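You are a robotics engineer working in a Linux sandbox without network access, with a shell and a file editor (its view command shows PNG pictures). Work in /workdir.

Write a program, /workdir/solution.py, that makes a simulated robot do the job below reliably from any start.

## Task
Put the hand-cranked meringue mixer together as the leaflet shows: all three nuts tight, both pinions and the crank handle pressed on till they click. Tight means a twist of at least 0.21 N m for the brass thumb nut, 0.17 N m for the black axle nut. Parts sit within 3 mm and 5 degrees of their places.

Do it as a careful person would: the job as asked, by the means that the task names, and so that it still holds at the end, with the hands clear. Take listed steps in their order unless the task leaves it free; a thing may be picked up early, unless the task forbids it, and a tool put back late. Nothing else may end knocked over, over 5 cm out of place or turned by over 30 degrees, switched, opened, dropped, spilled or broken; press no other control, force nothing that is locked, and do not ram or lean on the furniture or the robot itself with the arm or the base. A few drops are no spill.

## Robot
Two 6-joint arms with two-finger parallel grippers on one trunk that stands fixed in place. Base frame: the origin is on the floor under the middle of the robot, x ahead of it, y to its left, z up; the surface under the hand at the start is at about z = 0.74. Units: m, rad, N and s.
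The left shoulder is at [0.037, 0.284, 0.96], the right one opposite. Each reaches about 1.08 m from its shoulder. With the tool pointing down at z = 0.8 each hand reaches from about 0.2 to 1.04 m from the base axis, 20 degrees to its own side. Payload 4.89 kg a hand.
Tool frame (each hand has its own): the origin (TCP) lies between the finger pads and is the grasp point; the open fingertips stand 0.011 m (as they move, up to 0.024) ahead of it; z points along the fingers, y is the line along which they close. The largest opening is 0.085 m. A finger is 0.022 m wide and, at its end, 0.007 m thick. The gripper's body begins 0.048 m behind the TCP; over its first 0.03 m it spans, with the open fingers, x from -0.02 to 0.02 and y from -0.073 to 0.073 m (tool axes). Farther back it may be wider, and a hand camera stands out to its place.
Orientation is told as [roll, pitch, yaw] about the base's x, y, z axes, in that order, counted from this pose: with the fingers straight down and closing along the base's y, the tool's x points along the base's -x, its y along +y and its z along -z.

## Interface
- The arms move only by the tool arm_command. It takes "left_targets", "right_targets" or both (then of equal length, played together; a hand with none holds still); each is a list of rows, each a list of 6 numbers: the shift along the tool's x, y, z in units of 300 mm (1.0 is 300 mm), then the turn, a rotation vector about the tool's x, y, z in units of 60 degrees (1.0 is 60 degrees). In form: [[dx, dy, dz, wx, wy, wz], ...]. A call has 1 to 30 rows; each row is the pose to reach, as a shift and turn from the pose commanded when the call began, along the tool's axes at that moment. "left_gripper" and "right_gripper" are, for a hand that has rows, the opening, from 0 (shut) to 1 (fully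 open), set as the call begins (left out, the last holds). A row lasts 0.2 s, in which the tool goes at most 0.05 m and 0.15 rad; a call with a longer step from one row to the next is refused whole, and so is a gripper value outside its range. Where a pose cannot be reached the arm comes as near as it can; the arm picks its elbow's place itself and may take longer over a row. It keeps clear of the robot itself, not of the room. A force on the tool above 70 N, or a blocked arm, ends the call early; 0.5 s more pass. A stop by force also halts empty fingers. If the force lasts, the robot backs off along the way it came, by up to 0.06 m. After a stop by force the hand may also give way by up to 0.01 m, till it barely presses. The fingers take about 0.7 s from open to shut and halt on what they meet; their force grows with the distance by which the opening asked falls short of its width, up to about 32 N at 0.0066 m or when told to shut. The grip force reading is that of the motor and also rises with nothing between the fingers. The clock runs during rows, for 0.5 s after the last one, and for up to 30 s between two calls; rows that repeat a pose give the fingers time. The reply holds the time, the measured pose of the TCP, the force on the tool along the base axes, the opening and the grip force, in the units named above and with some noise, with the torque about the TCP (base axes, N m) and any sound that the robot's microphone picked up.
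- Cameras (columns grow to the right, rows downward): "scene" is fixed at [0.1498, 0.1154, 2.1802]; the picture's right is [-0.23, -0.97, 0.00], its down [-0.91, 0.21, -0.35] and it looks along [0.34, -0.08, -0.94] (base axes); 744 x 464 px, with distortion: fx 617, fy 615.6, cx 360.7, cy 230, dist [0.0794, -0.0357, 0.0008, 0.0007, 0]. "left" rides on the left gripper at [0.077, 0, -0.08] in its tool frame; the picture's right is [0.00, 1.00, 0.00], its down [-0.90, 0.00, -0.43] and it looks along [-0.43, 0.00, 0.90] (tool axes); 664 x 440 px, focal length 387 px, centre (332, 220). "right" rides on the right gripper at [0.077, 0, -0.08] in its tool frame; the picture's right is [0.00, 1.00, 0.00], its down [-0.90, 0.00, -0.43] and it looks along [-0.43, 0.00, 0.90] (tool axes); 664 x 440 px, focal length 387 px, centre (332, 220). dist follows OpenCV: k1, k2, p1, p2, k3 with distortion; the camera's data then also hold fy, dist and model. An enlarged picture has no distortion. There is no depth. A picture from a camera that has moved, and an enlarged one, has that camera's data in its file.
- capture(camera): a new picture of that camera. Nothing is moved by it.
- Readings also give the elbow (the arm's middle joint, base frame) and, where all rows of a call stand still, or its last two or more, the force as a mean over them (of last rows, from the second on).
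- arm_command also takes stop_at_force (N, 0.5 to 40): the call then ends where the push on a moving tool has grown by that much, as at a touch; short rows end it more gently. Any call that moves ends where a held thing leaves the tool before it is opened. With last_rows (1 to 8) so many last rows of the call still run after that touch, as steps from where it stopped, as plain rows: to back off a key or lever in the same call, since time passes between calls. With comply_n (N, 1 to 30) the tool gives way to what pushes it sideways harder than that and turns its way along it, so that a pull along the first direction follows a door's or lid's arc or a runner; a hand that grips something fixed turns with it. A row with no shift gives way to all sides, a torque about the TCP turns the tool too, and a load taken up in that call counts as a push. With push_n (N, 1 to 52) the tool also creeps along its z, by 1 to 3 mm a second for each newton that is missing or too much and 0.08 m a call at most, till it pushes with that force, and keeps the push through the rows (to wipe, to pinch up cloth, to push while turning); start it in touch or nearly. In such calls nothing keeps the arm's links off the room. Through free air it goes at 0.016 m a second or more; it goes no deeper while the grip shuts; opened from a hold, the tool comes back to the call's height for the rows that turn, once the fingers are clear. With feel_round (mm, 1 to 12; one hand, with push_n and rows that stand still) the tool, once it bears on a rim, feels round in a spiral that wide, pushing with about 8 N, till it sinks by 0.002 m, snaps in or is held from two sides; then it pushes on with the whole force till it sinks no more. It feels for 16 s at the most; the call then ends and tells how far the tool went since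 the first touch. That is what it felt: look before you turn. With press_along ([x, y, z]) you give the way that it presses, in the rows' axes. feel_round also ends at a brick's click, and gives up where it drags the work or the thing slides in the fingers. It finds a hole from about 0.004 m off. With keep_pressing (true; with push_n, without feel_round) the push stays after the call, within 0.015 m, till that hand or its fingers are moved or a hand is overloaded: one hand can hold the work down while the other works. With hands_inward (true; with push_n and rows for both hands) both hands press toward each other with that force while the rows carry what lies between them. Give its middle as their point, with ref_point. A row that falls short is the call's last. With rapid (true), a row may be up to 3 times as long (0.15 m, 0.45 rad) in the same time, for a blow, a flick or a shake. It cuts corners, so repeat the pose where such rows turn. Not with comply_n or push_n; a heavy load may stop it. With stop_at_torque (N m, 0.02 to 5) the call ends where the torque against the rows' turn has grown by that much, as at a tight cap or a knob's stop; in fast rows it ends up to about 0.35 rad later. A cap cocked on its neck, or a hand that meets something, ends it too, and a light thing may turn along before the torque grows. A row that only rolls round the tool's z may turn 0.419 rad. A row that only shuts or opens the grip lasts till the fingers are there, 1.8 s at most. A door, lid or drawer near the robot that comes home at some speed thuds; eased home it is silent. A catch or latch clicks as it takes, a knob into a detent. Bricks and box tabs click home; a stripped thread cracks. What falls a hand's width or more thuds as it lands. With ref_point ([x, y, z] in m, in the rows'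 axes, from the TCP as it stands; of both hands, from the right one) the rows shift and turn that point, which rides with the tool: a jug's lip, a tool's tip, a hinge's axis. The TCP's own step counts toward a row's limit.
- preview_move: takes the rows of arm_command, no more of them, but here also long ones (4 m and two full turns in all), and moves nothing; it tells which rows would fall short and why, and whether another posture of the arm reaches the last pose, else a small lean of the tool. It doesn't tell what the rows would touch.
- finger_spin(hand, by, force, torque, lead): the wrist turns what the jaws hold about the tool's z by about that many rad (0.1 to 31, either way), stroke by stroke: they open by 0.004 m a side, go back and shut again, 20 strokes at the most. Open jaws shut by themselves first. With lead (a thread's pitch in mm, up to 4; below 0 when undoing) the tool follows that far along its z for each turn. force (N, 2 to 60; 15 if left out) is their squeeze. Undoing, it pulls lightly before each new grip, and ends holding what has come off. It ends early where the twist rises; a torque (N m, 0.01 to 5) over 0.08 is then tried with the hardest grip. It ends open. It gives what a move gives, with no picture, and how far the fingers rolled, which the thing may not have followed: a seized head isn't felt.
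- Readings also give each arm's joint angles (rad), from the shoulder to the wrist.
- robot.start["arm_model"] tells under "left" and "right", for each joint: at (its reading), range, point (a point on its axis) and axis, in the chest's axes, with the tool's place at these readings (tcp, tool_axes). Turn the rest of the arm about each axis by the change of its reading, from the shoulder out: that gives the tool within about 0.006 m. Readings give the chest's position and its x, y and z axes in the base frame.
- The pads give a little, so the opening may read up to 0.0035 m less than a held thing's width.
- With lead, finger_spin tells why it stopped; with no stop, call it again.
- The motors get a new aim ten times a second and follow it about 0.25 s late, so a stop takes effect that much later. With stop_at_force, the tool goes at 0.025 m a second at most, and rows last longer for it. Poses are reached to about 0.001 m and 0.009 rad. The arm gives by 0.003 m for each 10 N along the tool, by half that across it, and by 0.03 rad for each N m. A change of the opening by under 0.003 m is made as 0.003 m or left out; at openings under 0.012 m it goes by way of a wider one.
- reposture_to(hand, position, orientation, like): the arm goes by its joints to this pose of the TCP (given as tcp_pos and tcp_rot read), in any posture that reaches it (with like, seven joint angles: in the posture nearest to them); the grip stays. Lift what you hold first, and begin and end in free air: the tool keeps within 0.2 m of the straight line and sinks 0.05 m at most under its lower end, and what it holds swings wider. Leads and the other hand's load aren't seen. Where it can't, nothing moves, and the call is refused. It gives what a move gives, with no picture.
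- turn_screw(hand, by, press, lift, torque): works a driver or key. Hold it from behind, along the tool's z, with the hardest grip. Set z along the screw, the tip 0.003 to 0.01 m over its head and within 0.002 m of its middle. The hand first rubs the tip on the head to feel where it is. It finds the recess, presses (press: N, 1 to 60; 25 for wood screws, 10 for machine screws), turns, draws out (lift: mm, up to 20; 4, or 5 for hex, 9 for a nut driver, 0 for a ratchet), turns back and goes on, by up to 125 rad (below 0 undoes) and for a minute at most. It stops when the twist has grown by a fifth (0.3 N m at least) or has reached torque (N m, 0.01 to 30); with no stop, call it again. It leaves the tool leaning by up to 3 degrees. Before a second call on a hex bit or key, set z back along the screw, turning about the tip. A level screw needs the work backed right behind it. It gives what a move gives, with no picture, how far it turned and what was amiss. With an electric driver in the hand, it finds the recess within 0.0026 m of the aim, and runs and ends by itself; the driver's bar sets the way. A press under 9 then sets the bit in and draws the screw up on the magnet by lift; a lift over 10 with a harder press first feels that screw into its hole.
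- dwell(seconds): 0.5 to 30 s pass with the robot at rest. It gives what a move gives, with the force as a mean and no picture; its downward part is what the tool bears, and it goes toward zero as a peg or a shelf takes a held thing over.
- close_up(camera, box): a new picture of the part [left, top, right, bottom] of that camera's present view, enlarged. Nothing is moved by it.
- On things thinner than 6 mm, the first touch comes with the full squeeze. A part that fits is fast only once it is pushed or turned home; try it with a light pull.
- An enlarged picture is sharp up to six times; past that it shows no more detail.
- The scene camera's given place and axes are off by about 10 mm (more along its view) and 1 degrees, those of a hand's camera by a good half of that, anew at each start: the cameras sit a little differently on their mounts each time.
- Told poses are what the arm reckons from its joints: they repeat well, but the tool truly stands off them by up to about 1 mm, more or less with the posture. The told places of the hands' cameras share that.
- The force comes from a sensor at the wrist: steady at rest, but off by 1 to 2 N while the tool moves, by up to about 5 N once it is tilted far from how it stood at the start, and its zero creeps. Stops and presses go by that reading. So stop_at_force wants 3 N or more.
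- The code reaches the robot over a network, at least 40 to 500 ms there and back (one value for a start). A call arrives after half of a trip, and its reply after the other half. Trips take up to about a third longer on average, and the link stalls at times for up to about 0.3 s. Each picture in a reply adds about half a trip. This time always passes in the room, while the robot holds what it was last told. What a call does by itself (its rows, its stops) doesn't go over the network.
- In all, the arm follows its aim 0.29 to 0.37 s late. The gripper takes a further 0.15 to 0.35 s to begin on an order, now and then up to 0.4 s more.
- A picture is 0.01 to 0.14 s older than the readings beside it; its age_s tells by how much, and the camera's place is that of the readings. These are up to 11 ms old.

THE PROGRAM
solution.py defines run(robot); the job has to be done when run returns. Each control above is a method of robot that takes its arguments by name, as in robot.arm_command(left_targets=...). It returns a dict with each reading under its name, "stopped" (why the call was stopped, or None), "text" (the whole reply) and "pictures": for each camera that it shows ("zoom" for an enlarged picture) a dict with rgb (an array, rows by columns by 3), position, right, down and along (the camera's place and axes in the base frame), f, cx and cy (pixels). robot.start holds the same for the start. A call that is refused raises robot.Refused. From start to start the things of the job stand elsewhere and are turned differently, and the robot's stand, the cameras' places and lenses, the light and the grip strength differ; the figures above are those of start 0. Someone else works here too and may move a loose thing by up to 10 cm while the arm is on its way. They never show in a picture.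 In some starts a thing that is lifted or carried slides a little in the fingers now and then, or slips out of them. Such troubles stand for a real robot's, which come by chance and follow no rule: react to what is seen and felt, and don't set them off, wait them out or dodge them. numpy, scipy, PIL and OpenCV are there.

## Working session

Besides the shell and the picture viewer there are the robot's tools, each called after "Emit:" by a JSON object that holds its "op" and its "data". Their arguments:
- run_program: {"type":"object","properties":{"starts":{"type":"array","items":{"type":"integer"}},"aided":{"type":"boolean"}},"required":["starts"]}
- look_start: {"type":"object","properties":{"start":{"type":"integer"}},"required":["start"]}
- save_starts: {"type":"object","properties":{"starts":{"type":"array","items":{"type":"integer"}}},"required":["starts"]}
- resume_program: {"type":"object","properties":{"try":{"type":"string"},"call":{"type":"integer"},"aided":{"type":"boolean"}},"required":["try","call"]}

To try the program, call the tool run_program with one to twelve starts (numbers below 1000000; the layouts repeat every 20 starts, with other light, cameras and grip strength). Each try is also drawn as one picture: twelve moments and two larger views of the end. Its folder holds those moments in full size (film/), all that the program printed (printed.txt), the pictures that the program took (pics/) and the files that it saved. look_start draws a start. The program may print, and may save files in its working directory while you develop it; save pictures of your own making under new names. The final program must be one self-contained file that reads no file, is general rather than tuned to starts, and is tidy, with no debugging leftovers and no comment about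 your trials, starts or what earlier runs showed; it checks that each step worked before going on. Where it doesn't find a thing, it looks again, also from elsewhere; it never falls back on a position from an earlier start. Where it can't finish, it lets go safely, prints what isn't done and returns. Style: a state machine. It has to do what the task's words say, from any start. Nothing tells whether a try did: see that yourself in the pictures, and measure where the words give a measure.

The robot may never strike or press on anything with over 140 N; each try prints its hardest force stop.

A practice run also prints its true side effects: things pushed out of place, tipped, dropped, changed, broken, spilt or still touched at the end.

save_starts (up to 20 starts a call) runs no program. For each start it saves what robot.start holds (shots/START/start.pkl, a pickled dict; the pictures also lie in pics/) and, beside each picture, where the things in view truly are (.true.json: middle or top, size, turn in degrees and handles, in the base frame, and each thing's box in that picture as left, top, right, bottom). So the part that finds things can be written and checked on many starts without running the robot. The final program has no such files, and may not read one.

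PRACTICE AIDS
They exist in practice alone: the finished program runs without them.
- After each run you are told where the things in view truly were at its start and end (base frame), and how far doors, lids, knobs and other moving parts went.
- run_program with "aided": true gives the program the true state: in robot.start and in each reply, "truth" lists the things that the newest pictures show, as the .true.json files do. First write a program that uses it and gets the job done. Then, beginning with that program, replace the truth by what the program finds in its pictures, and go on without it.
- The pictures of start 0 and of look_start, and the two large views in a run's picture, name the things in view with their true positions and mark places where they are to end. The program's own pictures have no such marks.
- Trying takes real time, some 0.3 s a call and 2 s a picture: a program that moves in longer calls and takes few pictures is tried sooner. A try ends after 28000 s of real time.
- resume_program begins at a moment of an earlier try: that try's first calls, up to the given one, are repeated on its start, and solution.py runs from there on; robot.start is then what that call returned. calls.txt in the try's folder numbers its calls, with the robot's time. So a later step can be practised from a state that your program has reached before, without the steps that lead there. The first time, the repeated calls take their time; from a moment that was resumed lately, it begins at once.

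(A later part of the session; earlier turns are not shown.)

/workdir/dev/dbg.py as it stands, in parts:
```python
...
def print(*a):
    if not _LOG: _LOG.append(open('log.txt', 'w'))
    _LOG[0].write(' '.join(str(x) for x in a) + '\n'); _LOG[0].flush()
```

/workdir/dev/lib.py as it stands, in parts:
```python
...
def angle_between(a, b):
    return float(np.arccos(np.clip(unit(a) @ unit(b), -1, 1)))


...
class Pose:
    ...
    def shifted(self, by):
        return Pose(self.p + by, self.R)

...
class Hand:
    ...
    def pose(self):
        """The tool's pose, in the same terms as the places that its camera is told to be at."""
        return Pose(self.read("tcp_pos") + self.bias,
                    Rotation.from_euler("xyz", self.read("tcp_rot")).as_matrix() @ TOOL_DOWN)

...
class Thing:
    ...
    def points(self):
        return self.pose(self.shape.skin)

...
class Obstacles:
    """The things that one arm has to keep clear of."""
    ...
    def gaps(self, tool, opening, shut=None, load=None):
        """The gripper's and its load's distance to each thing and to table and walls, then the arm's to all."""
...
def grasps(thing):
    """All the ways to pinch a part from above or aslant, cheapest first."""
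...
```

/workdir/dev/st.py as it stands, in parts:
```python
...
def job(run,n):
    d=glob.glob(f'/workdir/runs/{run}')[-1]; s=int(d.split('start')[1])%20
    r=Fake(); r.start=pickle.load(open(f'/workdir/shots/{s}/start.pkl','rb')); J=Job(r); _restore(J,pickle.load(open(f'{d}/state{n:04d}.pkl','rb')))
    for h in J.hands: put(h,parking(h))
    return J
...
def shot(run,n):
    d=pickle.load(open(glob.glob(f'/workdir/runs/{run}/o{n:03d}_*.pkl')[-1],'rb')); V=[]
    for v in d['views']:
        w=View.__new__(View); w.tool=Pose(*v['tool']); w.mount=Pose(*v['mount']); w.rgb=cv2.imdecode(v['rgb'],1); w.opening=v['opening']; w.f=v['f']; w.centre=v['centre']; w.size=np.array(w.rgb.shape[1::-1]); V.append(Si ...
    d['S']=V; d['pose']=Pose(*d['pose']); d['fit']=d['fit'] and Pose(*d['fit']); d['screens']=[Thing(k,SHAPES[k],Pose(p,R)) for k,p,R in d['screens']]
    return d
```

```bash
cd /workdir && awk '/FIND handle/{f=1} f' runs/019_start76/log.txt | cut -c1-200 | head -70
```

```text
[1644s #549] FIND handle (13) right
    o125_find_handle s=0.91 c=0.79 n=347 at=[870.0, -403.1, 749.8] tilt=84 d=[1.3, -1.0, -0.4]
    grasp right pitch=72 lean=12 yaw=-147 h=[45.5, 3.0] o=0.0365 cpu=11
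[1655s #554] PICK handle (13) right
    o127_ref_handle s=0.90 c=0.75 n=137 d=[0.5, -0.0, 0.5] r=[0.1, -0.1, -0.1]
    #559 arm_command {'stop_at_force': 5} p=[887.7, -391.7, 772.0] F=[-0.6, 0.4, 0.3] o=0.0368  
    o128_hand_handle s=0.96 c=0.45 n=111 d=[0.5, -0.2, -1.0] r=[0.8, 0.3, -0.6] heart=[-13.3, -0.3, 24.5] pitch=71.8 o=0.0229
[1682s #562] CARRY handle (13) right
[1682s #562] SET_DOWN handle (13) right
    #563 arm_command {} p=[791.4, -374.2, 929.8] F=[-0.3, 0.9, 0.3] o=0.0 stopped in row 18 (right hand): the held thing left the tool; the comm ['heard: thud, thud'] load=[111.3, -445.1, 24.2]
  !! Lost the handle slipped out of the fingers
[1688s #563] RECOVER handle (13) right
Trying again: the handle slipped out of the fingers.
[1690s #564] SURVEY handle (13) right
    table 0.7401 [[0.2, -0.72], [1.03, 0.77]] [[-0.1, 0.1, -0.1], [-0.0, -0.1, -0.3]] stand [604.7, 29.2, 740.1] -0.2 [('handle', [909.5, -208.6])]
[1763s #605] FIND handle (13) left
    o129_find_handle s=0.86 c=0.72 n=336 at=[907.2, -209.3, 750.9] tilt=82 d=[-0.7, -1.8, 2.0]
  !! Lost there is no room to grasp the handle
[1780s #611] RECOVER handle (13) right
Trying again: there is no room to grasp the handle.
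[1789s #612] SURVEY handle (13) right
    table 0.7388 [[0.2, -0.72], [1.03, 0.77]] [[-0.1, 0.1, -0.1], [-0.0, -0.1, -0.3]] stand [604.6, 30.1, 738.8] -0.1 [('handle', [910.1, -208.7])]
[1856s #651] FIND handle (13) left
    o131_find_handle s=0.85 c=0.70 n=336 at=[907.1, -209.5, 751.7] tilt=82 d=[-1.5, -1.8, 3.6]
  !! Lost there is no room to grasp the handle
[1873s #657] RECOVER handle (13) right
Trying again: there is no room to grasp the handle.
[1881s #658] SURVEY handle (13) right
    table 0.7393 [[0.2, -0.72], [1.03, 0.77]] [[-0.1, 0.1, -0.1], [-0.0, -0.1, -0.3]] stand [604.4, 30.0, 739.3] -0.0 [('handle', [909.1, -209.1])]
[1953s #699] FIND handle (13) left
    o133_find_handle s=0.86 c=0.72 n=336 at=[907.2, -209.2, 752.0] tilt=82 d=[-0.4, -1.2, 2.8]
  !! Lost there is no room to grasp the handle
[1970s #705] RECOVER handle (13) right
Trying again: there is no room to grasp the handle.
[1979s #706] SURVEY handle (13) right
    table 0.7397 [[0.2, -0.72], [1.03, 0.77]] [[-0.1, 0.1, -0.1], [-0.0, -0.1, -0.3]] stand [605.0, 28.8, 739.7] 0.1 [('handle', [909.9, -208.7])]
[2051s #747] FIND handle (13) left
    o135_find_handle s=0.85 c=0.70 n=336 at=[907.3, -209.1, 751.5] tilt=82 d=[-1.1, -1.6, 3.6]
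  !! Trouble the handle has been taken up several times to no avail
[2068s #753] RECOVER handle (13) right
Trying again: the handle has been taken up several times to no avail.
[2071s #754] FIND handle (13) right
    o137_find_handle s=0.87 c=0.69 n=336 at=[907.2, -209.5, 752.0] tilt=82 d=[-0.1, -0.4, 0.5]
  !! Lost there is no room to grasp the handle
[2077s #759] RECOVER handle (13) right
Trying again: there is no room to grasp the handle.
[2086s #760] SURVEY handle (13) right
    table 0.7403 [[0.2, -0.72], [1.03, 0.77]] [[-0.1, 0.1, -0.1], [-0.0, -0.1, -0.3]] stand [604.5, 31.0, 740.3] -0.3 [('handle', [909.5, -208.8])]
[2151s #797] FIND handle (13) left
    o139_find_handle s=0.88 c=0.73 n=299 at=[908.7, -208.5, 747.8] tilt=78 d=[0.6, -0.8, -0.8]
  !! Lost there is no room to grasp the handle
[2168s #803] RECOVER handle (13) right
Trying again: there is no room to grasp the handle.
[2177s #804] SURVEY handle (13) right
    table 0.7401 [[0.2, -0.72], [1.03, 0.77]] [[-0.1, 0.1, -0.1], [-0.0, -0.1, -0.3]] stand [604.9, 28.8, 740.1] 0.1 [('handle', [909.4, -208.6])]
[2249s #845] FIND handle (13) left
    o141_find_handle s=0.86 c=0.69 n=336 at=[907.5, -209.2, 751.4] tilt=82 d=[-0.4, -1.6, 2.9]
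  !! Lost there is no room to grasp the handle
[2266s #851] RECOVER handle (13) right
Trying again: there is no room to grasp the handle.
[2275s #852] SURVEY handle (13) right
    table 0.7391 [[0.2, -0.72], [1.03, 0.77]] [[-0.1, 0.1, -0.1], [-0.0, -0.1, -0.3]] stand [604.4, 29.8, 739.1] -0.1 [('handle', [909.8, -208.9])]
[2343s #891] FIND handle (13) left
    o143_find_handle s=0.87 c=0.69 n=336 at=[907.1, -209.4, 752.2] tilt=82 d=[-1.2, -1.6, 3.2]
  !! Lost there is no room to grasp the handle
[2360s #897] RECOVER handle (13) right
Trying again: there is no room to grasp the handle.
[2370s #898] SURVEY handle (13) right
    table 0.7381 [[0.2, -0.72], [1.03, 0.77]] [[-0.1, 0.1, -0.1], [-0.0, -0.1, -0.3]] stand [604.2, 29.5, 738.1] 0.2 [('handle', [908.9, -208.6])]
[2442s #939] FIND handle (13) left
```

```bash
cd /workdir && cat dev/ov.py | head -30; grep -n "ref_gear" runs/019_start63/log.txt | cut -c1-150; python3 dev/ov.py 019_start63:112,118,120,122,124,138
```

```text
import sys,glob,cv2,numpy as np
fs=[]
for a in sys.argv[1:]:
    r,ns=a.split(':'); d=glob.glob(f'/workdir/runs/{r}')[-1]
    for n in ns.split(','): fs+=glob.glob(f'{d}/o{int(n):03d}_*.jpg') if n.isdigit() else glob.glob(f'{d}/{n}')
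ims=[]
for f in fs:
    im=cv2.imread(f); im=cv2.resize(im,(498,330),interpolation=cv2.INTER_AREA); cv2.putText(im,f.split('/runs/')[1][4:-4],(4,16),0,.5,(0,255,255),1); ims.append(im)
c=3 if len(ims)>4 or len(ims)==3 else 2
while len(ims)%c: ims.append(np.zeros_like(ims[0]))
cv2.imwrite('/workdir/v/a.png',np.vstack([np.hstack(ims[i:i+c]) for i in range(0,len(ims),c)]))
204:    o087_ref_gear s=0.86 c=0.87 n=461 d=[-0.2, 0.2, 0.5] r=[0.1, 0.1, -0.0]
213:    o091_ref_gear s=0.82 c=0.85 n=420 d=[0.1, 0.2, 1.2] r=[-0.1, 0.1, -0.1]
269:    o112_ref_gear s=0.81 c=0.83 n=370 d=[0.8, 0.1, 0.9] r=[-0.2, 0.1, 0.1]
279:    o118_ref_gear s=0.86 c=0.24 n=85 d=[1.0, -0.4, 0.0] r=[0.1, 0.5, 129.7]
281:    o120_ref_gear s=0.69 c=0.41 n=69 d=[-0.4, 0.1, -0.0] r=[-0.0, 0.0, 0.3]
295:    o122_ref_gear s=0.82 c=0.51 n=271 d=[-1.0, 0.1, 0.1] r=[0.1, -0.1, -2.5]
310:    o124_ref_gear s=0.88 c=0.78 n=221 d=[0.2, -0.1, 0.0] r=[0.0, 0.1, 0.4]
342:    o138_ref_gear s=0.69 c=0.61 n=44 d=[0.4, -0.5, -0.0] r=[0.0, 0.0, -0.0]
344:    o140_ref_gear s=0.41 c=0.50 n=72 d=[0.3, -1.8, -0.0] r=[0.1, 0.1, 25.0]
358:    o143_ref_gear s=0.83 c=0.52 n=261 d=[-0.6, -0.6, 0.1] r=[0.0, -0.1, -1.9]
385:    o155_ref_gear s=0.51 c=0.58 n=63 d=[0.7, -0.2, -0.0] r=[-0.0, -0.0, -0.1]
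394:    o158_ref_gear s=0.54 c=0.51 n=87 d=[0.8, 0.4, -0.0] r=[-0.1, 0.0, 0.4]
403:    o161_ref_gear s=0.55 c=0.59 n=70 d=[0.3, 0.5, 0.0] r=[-0.0, -0.0, 0.4]
412:    o164_ref_gear s=0.63 c=0.56 n=73 d=[1.0, 0.5, -0.0] r=[-0.0, -0.0, 0.8]
425:    o166_ref_gear s=0.78 c=0.53 n=260 d=[-1.1, 0.1, -0.0] r=[0.0, 0.0, -0.6]
460:    o179_ref_gear s=0.71 c=0.34 n=88 d=[-0.1, 0.6, 0.0] r=[0.0, -0.0, -0.8]
474:    o181_ref_gear s=0.87 c=0.84 n=272 d=[-0.2, -0.0, 0.2] r=[-0.0, -0.0, 0.5]
488:    o183_ref_gear s=0.54 c=0.69 n=227 d=[-0.3, -0.8, -0.0] r=[-0.0, -0.0, -1.2]
```

View /workdir/v/a.png

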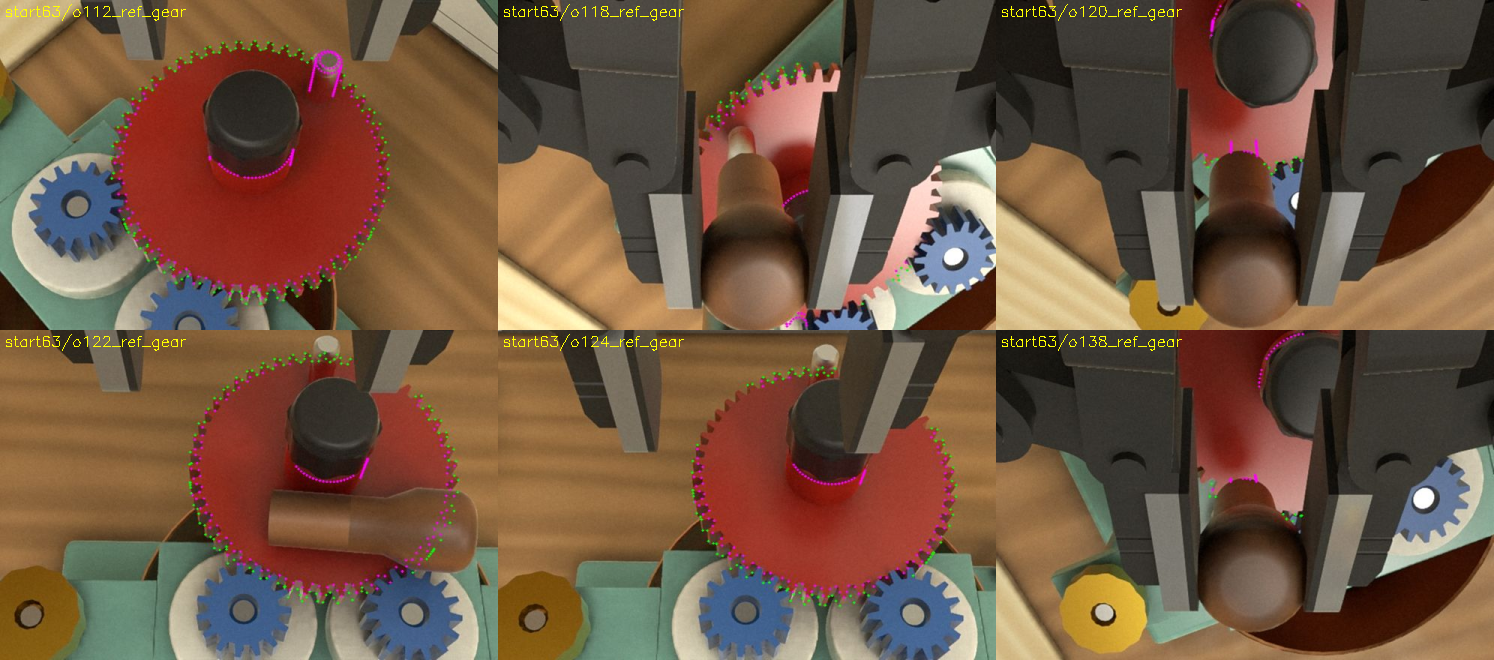

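```bash
cd /workdir && python3 dev/ov.py 019_start76:125,126,129,130,143,144 && cp v/a.png v/b.png; ls runs/019_start76 runs/019_start76/film | grep -v "^o[0-9]" | head -50; cat dev/st.py
```

```text
runs/019_start76:
calls.txt
film
film.png
log.txt
pics
printed.txt
solution.py
state0040.pkl
state0065.pkl
state0090.pkl
state0095.pkl
state0119.pkl
state0155.pkl
state0200.pkl
state0224.pkl
state0253.pkl
state0291.pkl
state0328.pkl
state0337.pkl
state0384.pkl
state0441.pkl
state0465.pkl
state0489.pkl
state0512.pkl
state0549.pkl
state0605.pkl
state0651.pkl
state0699.pkl
state0747.pkl
state0754.pkl
state0797.pkl
state0845.pkl
state0891.pkl
state0939.pkl
state0946.pkl

runs/019_start76/film:
00_0s.png
01_52s.png
02_116s.png
03_178s.png
04_258s.png
05_476s.png
06_839s.png
07_1166s.png
08_1539s.png
09_1824s.png
10_2130s.png
11_2487s.png
from col import *
import time
src=open('/workdir/dev/trace.py').read()
exec(src[src.index('def _restore'):src.index('for _s in State')])
class Fake:
    class Refused(Exception): pass
def job(run,n):
    d=glob.glob(f'/workdir/runs/{run}')[-1]; s=int(d.split('start')[1])%20
    r=Fake(); r.start=pickle.load(open(f'/workdir/shots/{s}/start.pkl','rb')); J=Job(r); _restore(J,pickle.load(open(f'{d}/state{n:04d}.pkl','rb')))
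    for h in J.hands: put(h,parking(h))
    return J
def put(h,p,o=None):
    h.readings[h.name+'_tcp_pos']=p.p-h.bias; h.readings[h.name+'_tcp_rot']=Rotation.from_matrix(p.R@TOOL_DOWN).as_euler('xyz')
    if o is not None: h.readings[h.name+'_opening']=o
def shot(run,n):
    d=pickle.load(open(glob.glob(f'/workdir/runs/{run}/o{n:03d}_*.pkl')[-1],'rb')); V=[]
    for v in d['views']:
        w=View.__new__(View); w.tool=Pose(*v['tool']); w.mount=Pose(*v['mount']); w.rgb=cv2.imdecode(v['rgb'],1); w.opening=v['opening']; w.f=v['f']; w.centre=v['centre']; w.size=np.array(w.rgb.shape[1::-1]); V.append(Sight(w,d['tone']))
    d['S']=V; d['pose']=Pose(*d['pose']); d['fit']=d['fit'] and Pose(*d['fit']); d['screens']=[Thing(k,SHAPES[k],Pose(p,R)) for k,p,R in d['screens']]
    return d
```

View /workdir/v/b.png

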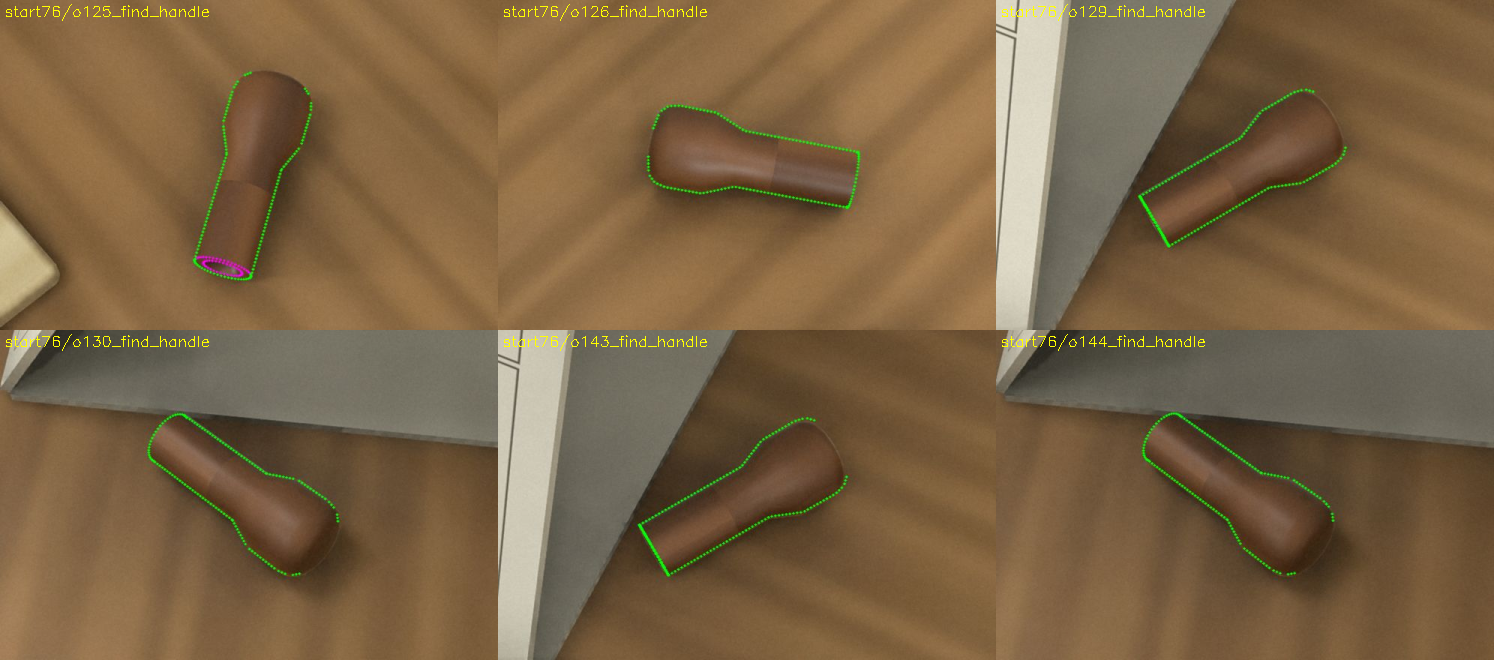

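View /workdir/runs/019_start76/film.png

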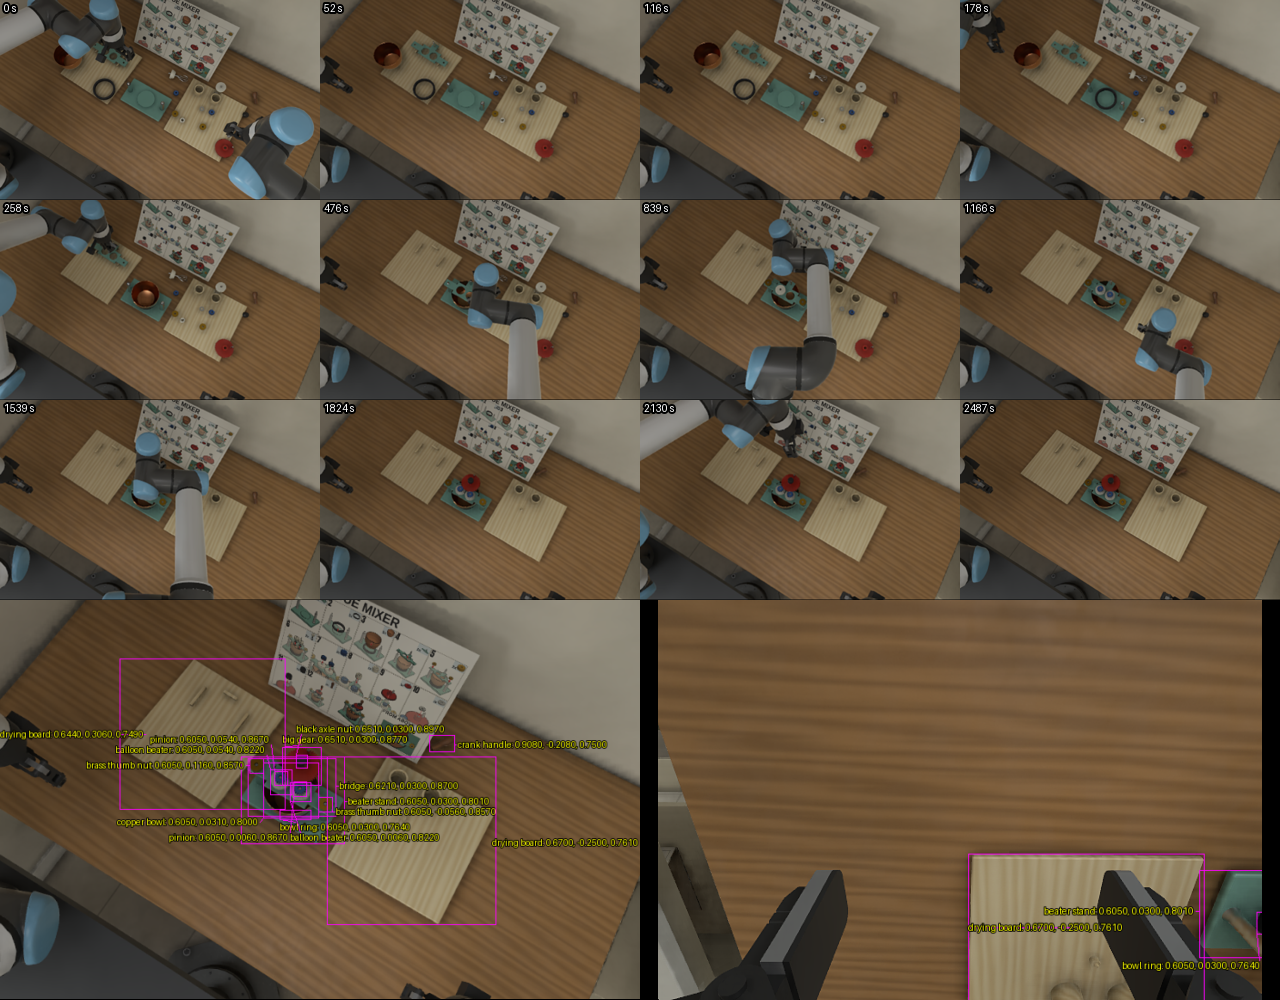

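```bash
cd /workdir && cat > dev/a.py <<'E'
from st import *
J=job('019_start76',605); B=J.bench; L=B.leaflet
print('leaflet',L.points.min(0).round(3),L.points.max(0).round(3),B.area)
d=shot('019_start76',129); part=B.loose[0]; part.pose=d['fit']; part.margin=.0008; print(part.pose.p,part.pose.axis)
J.part=part; hand=J.hands[1]
around=Obstacles(hand,B,[t for t in B.things if t is not part]); kinds=[t.kind for t in B.things if t is not part]+['walls','arm']
rows=[]
for g in grasps(part):
    ga=np.minimum(around.gaps(g.tool,g.opening,.0225),around.gaps(g.tool.shifted(-g.tool.axis*.045),g.opening))
    rows.append((ga.min(),kinds[ga.argmin()],np.degrees(g.style[0]).round(),np.degrees(angle_between(g.tool.axis,-Z)).round(),round(g.tool.R[2,1],2),g.cost,ga[0],ga[-2],ga[-1]))
for r in sorted(rows,key=lambda r:-r[0])[:12]: print([round(x,4) if not isinstance(x,str) else x for x in map(lambda v: v if isinstance(v,str) else float(v),r)])
E
cd dev && python3 a.py; ls ../runs/019_start76/pics | sed -n 1,60p | tr '\n' ' '
```

```text
leaflet [ 0.829 -0.182  0.74 ] [1.01  0.253 0.999] [[ 0.2   -0.715]
 [ 1.035  0.77 ]]
[ 0.8848 -0.193   0.747 ] [ 0.7998 -0.5841  0.1381]
[-0.004, 'leaflet', -72.0, 18.0, 0.26, 3.8227, -0.004, -0.0025, 0.02]
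[-0.004, 'leaflet', 72.0, 18.0, -0.26, 4.0572, -0.004, -0.0025, 0.02]
[-0.004, 'leaflet', -72.0, 18.0, 0.26, 4.2227, -0.004, -0.0017, 0.02]
[-0.004, 'leaflet', 72.0, 18.0, -0.26, 4.4572, -0.004, -0.0017, 0.02]
[-0.004, 'leaflet', -72.0, 18.0, 0.26, 3.3686, -0.004, 0.0022, 0.02]
[-0.004, 'leaflet', 72.0, 18.0, -0.26, 3.6031, -0.004, 0.0022, 0.02]
[-0.004, 'leaflet', -72.0, 18.0, 0.26, 3.7686, -0.004, 0.003, 0.02]
[-0.004, 'leaflet', 72.0, 18.0, -0.26, 4.0031, -0.004, 0.003, 0.02]
[-0.004, 'leaflet', -72.0, 18.0, 0.26, 3.2846, -0.004, -0.0028, 0.02]
[-0.004, 'leaflet', 72.0, 18.0, -0.26, 3.5191, -0.004, -0.0028, 0.02]
[-0.004, 'leaflet', -72.0, 18.0, 0.26, 3.5846, -0.004, 0.0024, 0.02]
[-0.004, 'leaflet', -72.0, 18.0, 0.26, 3.6846, -0.004, -0.002, 0.02]
000_left.json 000_left.png 000_right.json 000_right.png 000_scene.json 000_scene.png 005_left.json 005_left.png 007_left.json 007_left.png 010_left.json 010_left.png 012_left.json 012_left.png 015_left.json 015_left.png 017_left.json 017_left.png 020_left.json 020_left.png 022_left.json 022_left.png 025_left.json 025_left.png 031_right.json 031_right.png 033_right.json 033_right.png 036_right.json 036_right.png 038_right.json 038_right.png 041_right.json 041_right.png 043_right.json 043_right.png 046_right.json 046_right.png 048_right.json 048_right.png 051_right.json 051_right.png 056_zoom.json 056_zoom.png 059_zoom.json 059_zoom.png 064_zoom.json 064_zoom.png 070_zoom.json 070_zoom.png 074_zoom.json 074_zoom.png 075_left.json 075_left.png 082_zoom.json 082_zoom.png 086_zoom.json 086_zoom.png 088_zoom.json 088_zoom.png 
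```

```bash
cd /workdir && python3 - <<'E'
import cv2,numpy as np,glob
d='runs/019_start76/pics/'
fs=[d+f for f in ('033_right.png','036_right.png','041_right.png','010_left.png')]
fs+=sorted(glob.glob(d+'*_right.png'))[-9:-7]
ims=[cv2.resize(cv2.imread(f),(498,330))[::-1,::-1] for f in fs]
cv2.imwrite('v/a.png',np.vstack([np.hstack(ims[:3]),np.hstack(ims[3:6])]))
E
```

```text
(no output)
```

View /workdir/v/a.png

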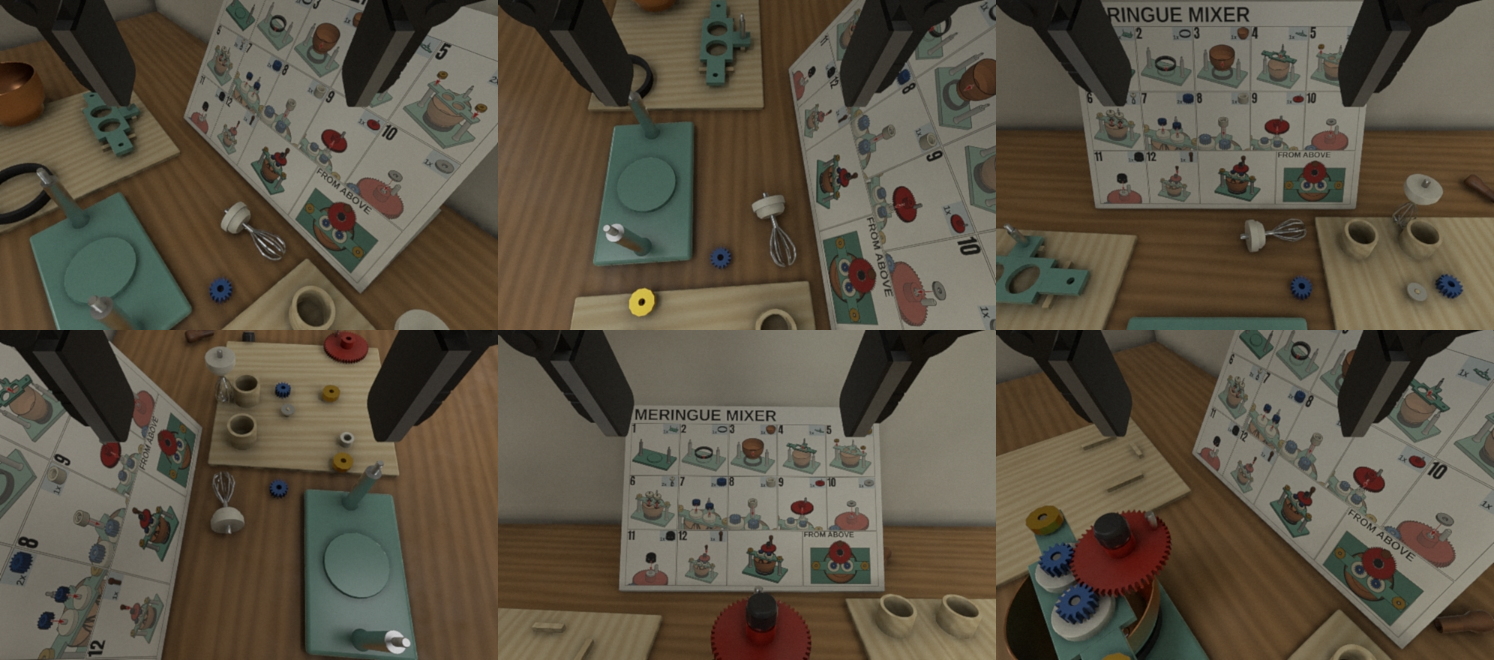

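```bash
cd /workdir && awk '/FIND cap nut/{f=1} /FIND handle/{f=0} f' runs/019_start48/log.txt | cut -c1-210 | head -130
```

```text
[1304s #438] FIND cap nut (12) right
    o101_find_capnut s=0.82 c=0.74 n=284 at=[529.4, -337.1, 756.2] tilt=0 d=[0.7, -0.1, 0.2]
    grasp right pitch=0 lean=0 yaw=0 h=[8.2, 4.0] o=0.039 cpu=5
[1315s #443] PICK cap nut (12) right
    o103_ref_capnut s=0.74 c=0.76 n=141 d=[-0.0, -0.0, 0.1] r=[0.0, -0.0, 0.1]
    #448 arm_command {'stop_at_force': 5} p=[529.7, -337.0, 775.9] F=[-0.7, -0.2, -0.1] o=0.0394  
    o104_hand_capnut s=0.77 c=0.85 n=78 d=[0.0, 0.4, -0.1] r=[-0.0, 0.2, -0.1] heart=[0.4, 0.4, 18.3] pitch=-0.4 o=0.0242
[1336s #451] CARRY cap nut (12) right
    #452 arm_command {} p=[625.7, -223.6, 804.7] F=[-0.4, -0.5, 0.0] o=0.0 stopped in row 12 (right hand): the held thing left the tool; the comm  load=[16.2, -197.2, -118.4]
  !! Lost the cap nut slipped out of the fingers
[1340s #452] RECOVER cap nut (12) right
Trying again: the cap nut slipped out of the fingers.
[1342s #453] SURVEY cap nut (12) right
    table 0.7411 [[0.2, -0.76], [0.99, 0.72]] [[-0.2, -0.2, -0.3], [-0.2, 0.1, -0.5]] stand [562.7, -25.1, 741.1] -0.2 [('handle', [758.3, -401.4]), ('cap nut', [632.2, -219.2])]
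[1412s #492] FIND cap nut (12) left
    o105_find_capnut s=0.84 c=0.78 n=336 at=[632.2, -218.8, 756.2] tilt=180 d=[0.0, 0.4, 0.2]
    grasp right pitch=135 lean=45 yaw=0 h=[3.0, 4.0] o=0.039 cpu=46
[1430s #498] PICK cap nut (12) right
    o107_ref_capnut s=0.90 c=0.76 n=177 d=[0.2, 0.3, 0.1] r=[0.1, -0.1, -0.1]
    #504 arm_command {'stop_at_force': 5} p=[618.4, -218.2, 775.3] F=[-2.1, 2.4, -1.0] o=0.0394  
    o108_hand_capnut s=0.88 c=0.80 n=136 d=[-0.0, 0.5, -0.2] r=[-0.6, -0.1, 0.3] heart=[4.5, 0.5, 24.1] pitch=135.1 o=0.0246
[1477s #507] CARRY cap nut (12) right
[1477s #507] SET_DOWN cap nut (12) right
    #508 arm_command {'stop_at_force': 7} p=[556.3, -264.2, 802.1] F=[1.0, -2.6, 2.5] o=0.0246 stopped in row 15 (right hand): the force on the tool changed by as mu  load=[-63.1, -238.5, -108.6]
  !! Lost the right hand was stopped on its way: stopped in row 15 (right hand): the force on the tool changed by as much as was asked; the commanded pose now lies on the row's line, as far along as the tool go
[1483s #508] RECOVER cap nut (12) right
Trying again: the right hand was stopped on its way: stopped in row 15 (right hand): the force on the tool changed by as much as was asked; the commanded pose now lies on the row's line, as far along as the too
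[1483s #508] SURVEY cap nut (12) right
    #520 arm_command {} p=[763.8, -157.5, 1028.2] F=[-0.5, 1.1, -1.0] o=0.0 stopped in row 15 (right hand): the held thing left the tool; the comm ['heard: thud'] load=[160.7, -132.1, 114.7]
  !! Lost the cap nut slipped out of the fingers
[1510s #520] RECOVER cap nut (12) right
Trying again: the cap nut slipped out of the fingers.
[1510s #520] SURVEY cap nut (12) right
    table 0.7386 [[0.2, -0.76], [0.99, 0.72]] [[-0.2, -0.2, -0.3], [-0.2, 0.1, -0.5]] stand [562.8, -25.8, 738.6] 0.2 [('handle', [757.7, -401.5]), ('cap nut', [350.3, -2.6])]
[1590s #563] FIND cap nut (12) left
    o109_find_capnut s=0.71 c=0.53 n=359 at=[348.3, -2.1, 753.8] tilt=87 d=[-0.7, 0.7, 2.7]
    grasp left pitch=63 lean=24 yaw=-174 h=[12.5, 3.0] o=0.039 cpu=93
[1605s #568] PICK cap nut (12) left
    o111_ref_capnut s=0.87 c=0.09 n=130 d=[0.6, 0.1, -0.7] r=[0.6, 0.1, -0.1]
    #575 arm_command {'stop_at_force': 5} p=[361.7, -0.6, 772.4] F=[0.3, -0.1, -1.5] o=0.0394  
    o112_hand_capnut s=0.75 c=0.25 n=94 d=[0.6, -0.4, 0.5] r=[0.6, 0.1, -0.6] heart=[-2.5, -0.4, 22.2] pitch=63.0 o=0.0242
[1657s #578] CARRY cap nut (12) left
[1657s #578] SET_DOWN cap nut (12) left
    o113_hand_capnut s=0.79 c=0.53 n=95 d=[0.6, -0.4, 0.5] r=[0.7, 0.2, -0.5] heart=[-2.5, -0.4, 22.1] pitch=62.9 o=0.0242
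    #582 arm_command {'stop_at_force': 4} p=[367.8, 43.6, 763.9] F=[2.7, -0.4, -0.6] o=0.0242 stopped in row 5 (left hand): the force on the tool changed by as much  load=[-248.3, 86.1, -152.0]
[1671s #584] FIND cap nut (12) left
    o114_find_capnut s=0.78 c=0.71 n=291 at=[360.5, 61.3, 749.5] tilt=0 d=[0.1, 0.8, -0.8]
    grasp left pitch=0 lean=0 yaw=-60 h=[6.5, 4.0] o=0.039 cpu=3
[1682s #589] PICK cap nut (12) left
    o116_ref_capnut s=0.78 c=0.66 n=138 d=[-0.3, 0.2, 0.2] r=[-0.1, -0.0, 0.1]
    #594 arm_command {'stop_at_force': 5} p=[360.0, 61.2, 767.5] F=[-0.2, -0.8, -0.6] o=0.0394  
    o117_hand_capnut s=0.87 c=0.58 n=76 d=[0.2, -0.4, -0.5] r=[-0.0, 0.2, -0.4] heart=[0.6, -0.4, 16.2] pitch=-0.5 o=0.0242
[1701s #597] CARRY cap nut (12) left
    o118_hand_capnut s=0.83 c=0.69 n=76 d=[0.1, -0.3, -0.4] r=[0.1, 0.2, -0.5] heart=[0.5, -0.4, 16.4] pitch=-0.5 o=0.0242
    o119_ref_bridge s=0.72 c=0.87 n=53 d=[0.9, 1.0, 0.0] r=[-0.0, -0.0, -0.3]
[1710s #601] SEAT cap nut (12) left
    #604 arm_command {'stop_at_force': 4} p=[610.3, -24.1, 924.6] F=[-0.8, -0.7, -0.5] o=0.0242 stopped in row 3 (left hand): the force on the tool changed by as much  load=[0.2, 0.6, 4.6]
    #605 arm_command {'stop_at_force': 7} p=[610.3, -24.1, 924.5] F=[-0.3, -0.7, -1.8] o=0.0242 stopped in row 3 (left hand): the force on the tool changed by as much  load=[0.3, 0.6, 4.5]
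    o120_hand_capnut s=0.77 c=0.50 n=76 d=[0.4, -0.4, 0.2] r=[0.1, 0.2, -3.8] heart=[0.8, -0.4, 16.9] pitch=-0.4 o=0.0242
    #607 arm_command {'push_n': 9, 'feel_round': 3} p=[609.7, -25.2, 922.3] F=[0.3, -1.0, 0.1] o=0.0238 stopped in row 2 (left hand): it sank and bears again, or is held from  load=[-0.4, -0.5, 1.9]
       ['the left tool went since the first touch: [-0.0008, -0.0003, 0.0]', 'stopped in row 2 (left hand): it sank and bears again, or is held from two sides; the commanded pose is now the measured one']
    #608 arm_command {'stop_at_force': 6} p=[609.7, -25.1, 922.3] F=[-0.2, -0.9, -0.1] o=0.0238 stopped in row 3 (left hand): the force on the tool changed by as much  load=[-0.4, -0.4, 1.9]
[1728s #610] CHECK cap nut (12) left
    o121_ref_capnut s=0.77 c=0.69 n=135 d=[-0.8, -0.3, 1.7] r=[0.1, 0.1, 2.4]
[1728s #611] TIGHTEN cap nut (12) left
    #615 arm_command {'stop_at_force': 5} p=[609.2, -24.7, 921.8] F=[0.0, -1.3, -0.9] o=0.0363  
    #616 finger_spin {} p=[608.3, -25.0, 919.9] F=[-0.1, -0.7, -1.2] o=0.0355  ['fingers rolled: 18.85', 'strokes: 7']
    #617 arm_command {'stop_at_force': 5} p=[609.2, -25.4, 918.9] F=[-0.3, -0.6, -1.3] o=0.0355  
    #618 finger_spin {} p=[608.7, -24.7, 917.2] F=[0.1, -1.2, -0.9] o=0.0355  ['fingers rolled: 15.708', 'strokes: 6']
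    #619 arm_command {'stop_at_force': 5} p=[609.6, -25.2, 916.2] F=[0.1, -1.6, -1.0] o=0.0355  
    #620 finger_spin {} p=[608.8, -24.5, 915.9] F=[0.2, -1.1, -1.5] o=0.0355 the twist at the wrist rose to the torque asked for ['fingers rolled: 3.543', 'strokes: 4']
    o122_ref_bridge s=0.87 c=0.87 n=28 d=[-0.4, -1.2, 0.0] r=[-0.0, -0.0, -0.0]
    o123_ref_bridge s=0.80 c=0.78 n=204 d=[-1.2, 0.1, 0.1] r=[-0.0, 0.0, -0.0]
    o124_ref_capnut s=0.72 c=0.62 n=135 d=[0.1, -0.1, 3.1] r=[0.1, 0.0, 16.4]
  !! Trouble the cap nut is not tight
[1903s #624] RECOVER cap nut (12) left
Trying again: the cap nut is not tight.
[1906s #625] TIGHTEN cap nut (12) left
    #629 arm_command {'stop_at_force': 5} p=[608.6, -24.9, 918.7] F=[-0.2, -1.0, -1.1] o=0.0355  
    #630 finger_spin {} p=[608.6, -24.9, 919.0] F=[0.4, -1.3, -1.3] o=0.0374 the twist at the wrist rose to the torque asked for ['fingers rolled: 0.0', 'strokes: 2']
    o125_ref_bridge s=0.80 c=0.95 n=44 d=[0.9, -0.7, 0.0] r=[-0.0, -0.0, 0.0]
    o126_ref_capnut s=0.72 c=0.56 n=142 d=[-0.1, 0.5, 1.6] r=[-0.2, -0.0, 0.5]
  !! Trouble the cap nut is not tight
[1930s #633] RECOVER cap nut (12) left
Trying again: the cap nut is not tight.
[1933s #634] TIGHTEN cap nut (12) left
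    #638 arm_command {'stop_at_force': 5} p=[609.3, -25.3, 917.0] F=[0.4, -1.2, -0.4] o=0.0374  
    #639 finger_spin {} p=[610.3, -24.6, 917.0] F=[0.7, -1.1, -1.1] o=0.0374 the twist at the wrist rose to the torque asked for ['fingers rolled: 0.75', 'strokes: 2']
    o127_ref_bridge s=0.83 c=0.93 n=30 d=[0.2, 1.0, 0.0] r=[0.0, -0.0, 0.1]
    o128_ref_bridge s=0.81 c=0.78 n=227 d=[-0.7, -0.1, 0.1] r=[-0.0, -0.0, -0.1]
    o129_ref_capnut s=0.78 c=0.73 n=134 d=[-0.0, 0.5, 3.1] r=[-0.3, 0.1, 41.0]
  !! Trouble the cap nut is not tight
[1960s #643] RECOVER cap nut (12) left
Trying again: the cap nut is not tight.
[1963s #644] TIGHTEN cap nut (12) left
    #648 arm_command {'stop_at_force': 5} p=[609.3, -25.6, 918.4] F=[0.0, -1.3, -1.0] o=0.0374  
    #649 finger_spin {} p=[609.2, -24.9, 918.6] F=[0.2, -1.1, -1.1] o=0.0363 the twist at the wrist rose to the torque asked for ['fingers rolled: 0.0', 'strokes: 2']
    o130_ref_bridge s=0.78 c=0.87 n=43 d=[0.8, 0.0, 0.0] r=[-0.0, -0.0, 0.1]
    o131_ref_capnut s=0.72 c=0.74 n=140 d=[-0.1, 0.5, 1.7] r=[-0.4, 0.0, 45.0]
  !! Trouble the cap nut is not tight
[1987s #652] RECOVER cap nut (12) left
Trying again: the cap nut is not tight.
[1990s #653] TIGHTEN cap nut (12) left
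    #657 arm_command {'stop_at_force': 5} p=[609.8, -25.7, 917.7] F=[0.1, -1.6, -0.6] o=0.0363  
    #658 finger_spin {} p=[609.9, -25.1, 917.9] F=[0.5, -1.1, -0.9] o=0.0374 the twist at the wrist rose to the torque asked for ['fingers rolled: 0.0', 'strokes: 2']
    o132_ref_bridge s=0.77 c=0.94 n=44 d=[0.0, 0.2, 0.0] r=[0.0, -0.0, -0.0]
    o133_ref_capnut s=0.70 c=0.72 n=138 d=[-0.1, 0.5, 1.6] r=[-0.4, 0.0, 44.8]
  !! Trouble the cap nut is not tight
[2014s #661] RECOVER cap nut (12) left
Trying again: the cap nut is not tight.
[2017s #662] TIGHTEN cap nut (12) left
    #666 arm_command {'stop_at_force': 5} p=[609.9, -25.5, 917.0] F=[0.4, -1.1, -1.1] o=0.0374  
    #667 finger_spin {} p=[610.0, -24.2, 916.8] F=[0.3, -0.7, -0.9] o=0.0374 the twist at the wrist rose to the torque asked for ['fingers rolled: 0.611', 'strokes: 2']
    o134_ref_bridge s=0.75 c=0.95 n=29 d=[0.2, 0.2, 0.0] r=[0.0, -0.0, 0.1]
    o135_ref_bridge s=0.83 c=0.77 n=226 d=[-0.7, 0.2, 0.1] r=[0.0, -0.0, -0.1]
    o136_ref_capnut s=0.78 c=0.70 n=136 d=[-0.0, 0.5, 3.0] r=[-0.2, 0.1, 44.6]
  !! Trouble the cap nut is not tight
[2044s #671] RECOVER cap nut (12) left
Trying again: the cap nut is not tight.
[2047s #672] TIGHTEN cap nut (12) left
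    #676 arm_command {'stop_at_force': 5} p=[608.1, -25.5, 918.8] F=[0.2, -0.9, -1.3] o=0.0374  
    #677 finger_spin {} p=[608.4, -24.6, 918.9] F=[0.3, -0.8, -1.5] o=0.0363 the twist at the wrist rose to the torque asked for ['fingers rolled: 0.0', 'strokes: 2']
    o137_ref_bridge s=0.78 c=0.92 n=45 d=[0.7, -0.3, 0.0] r=[-0.0, -0.0, 0.1]
    o138_ref_capnut s=0.71 c=0.75 n=141 d=[-0.1, 0.5, 1.5] r=[-0.3, -0.1, 0.3]
[2071s #680] ADVANCE cap nut (12) left
    o139_ref_gear s=0.80 c=0.83 n=404 d=[-0.1, 0.5, 2.1] r=[-0.0, -0.2, -3.3]
```

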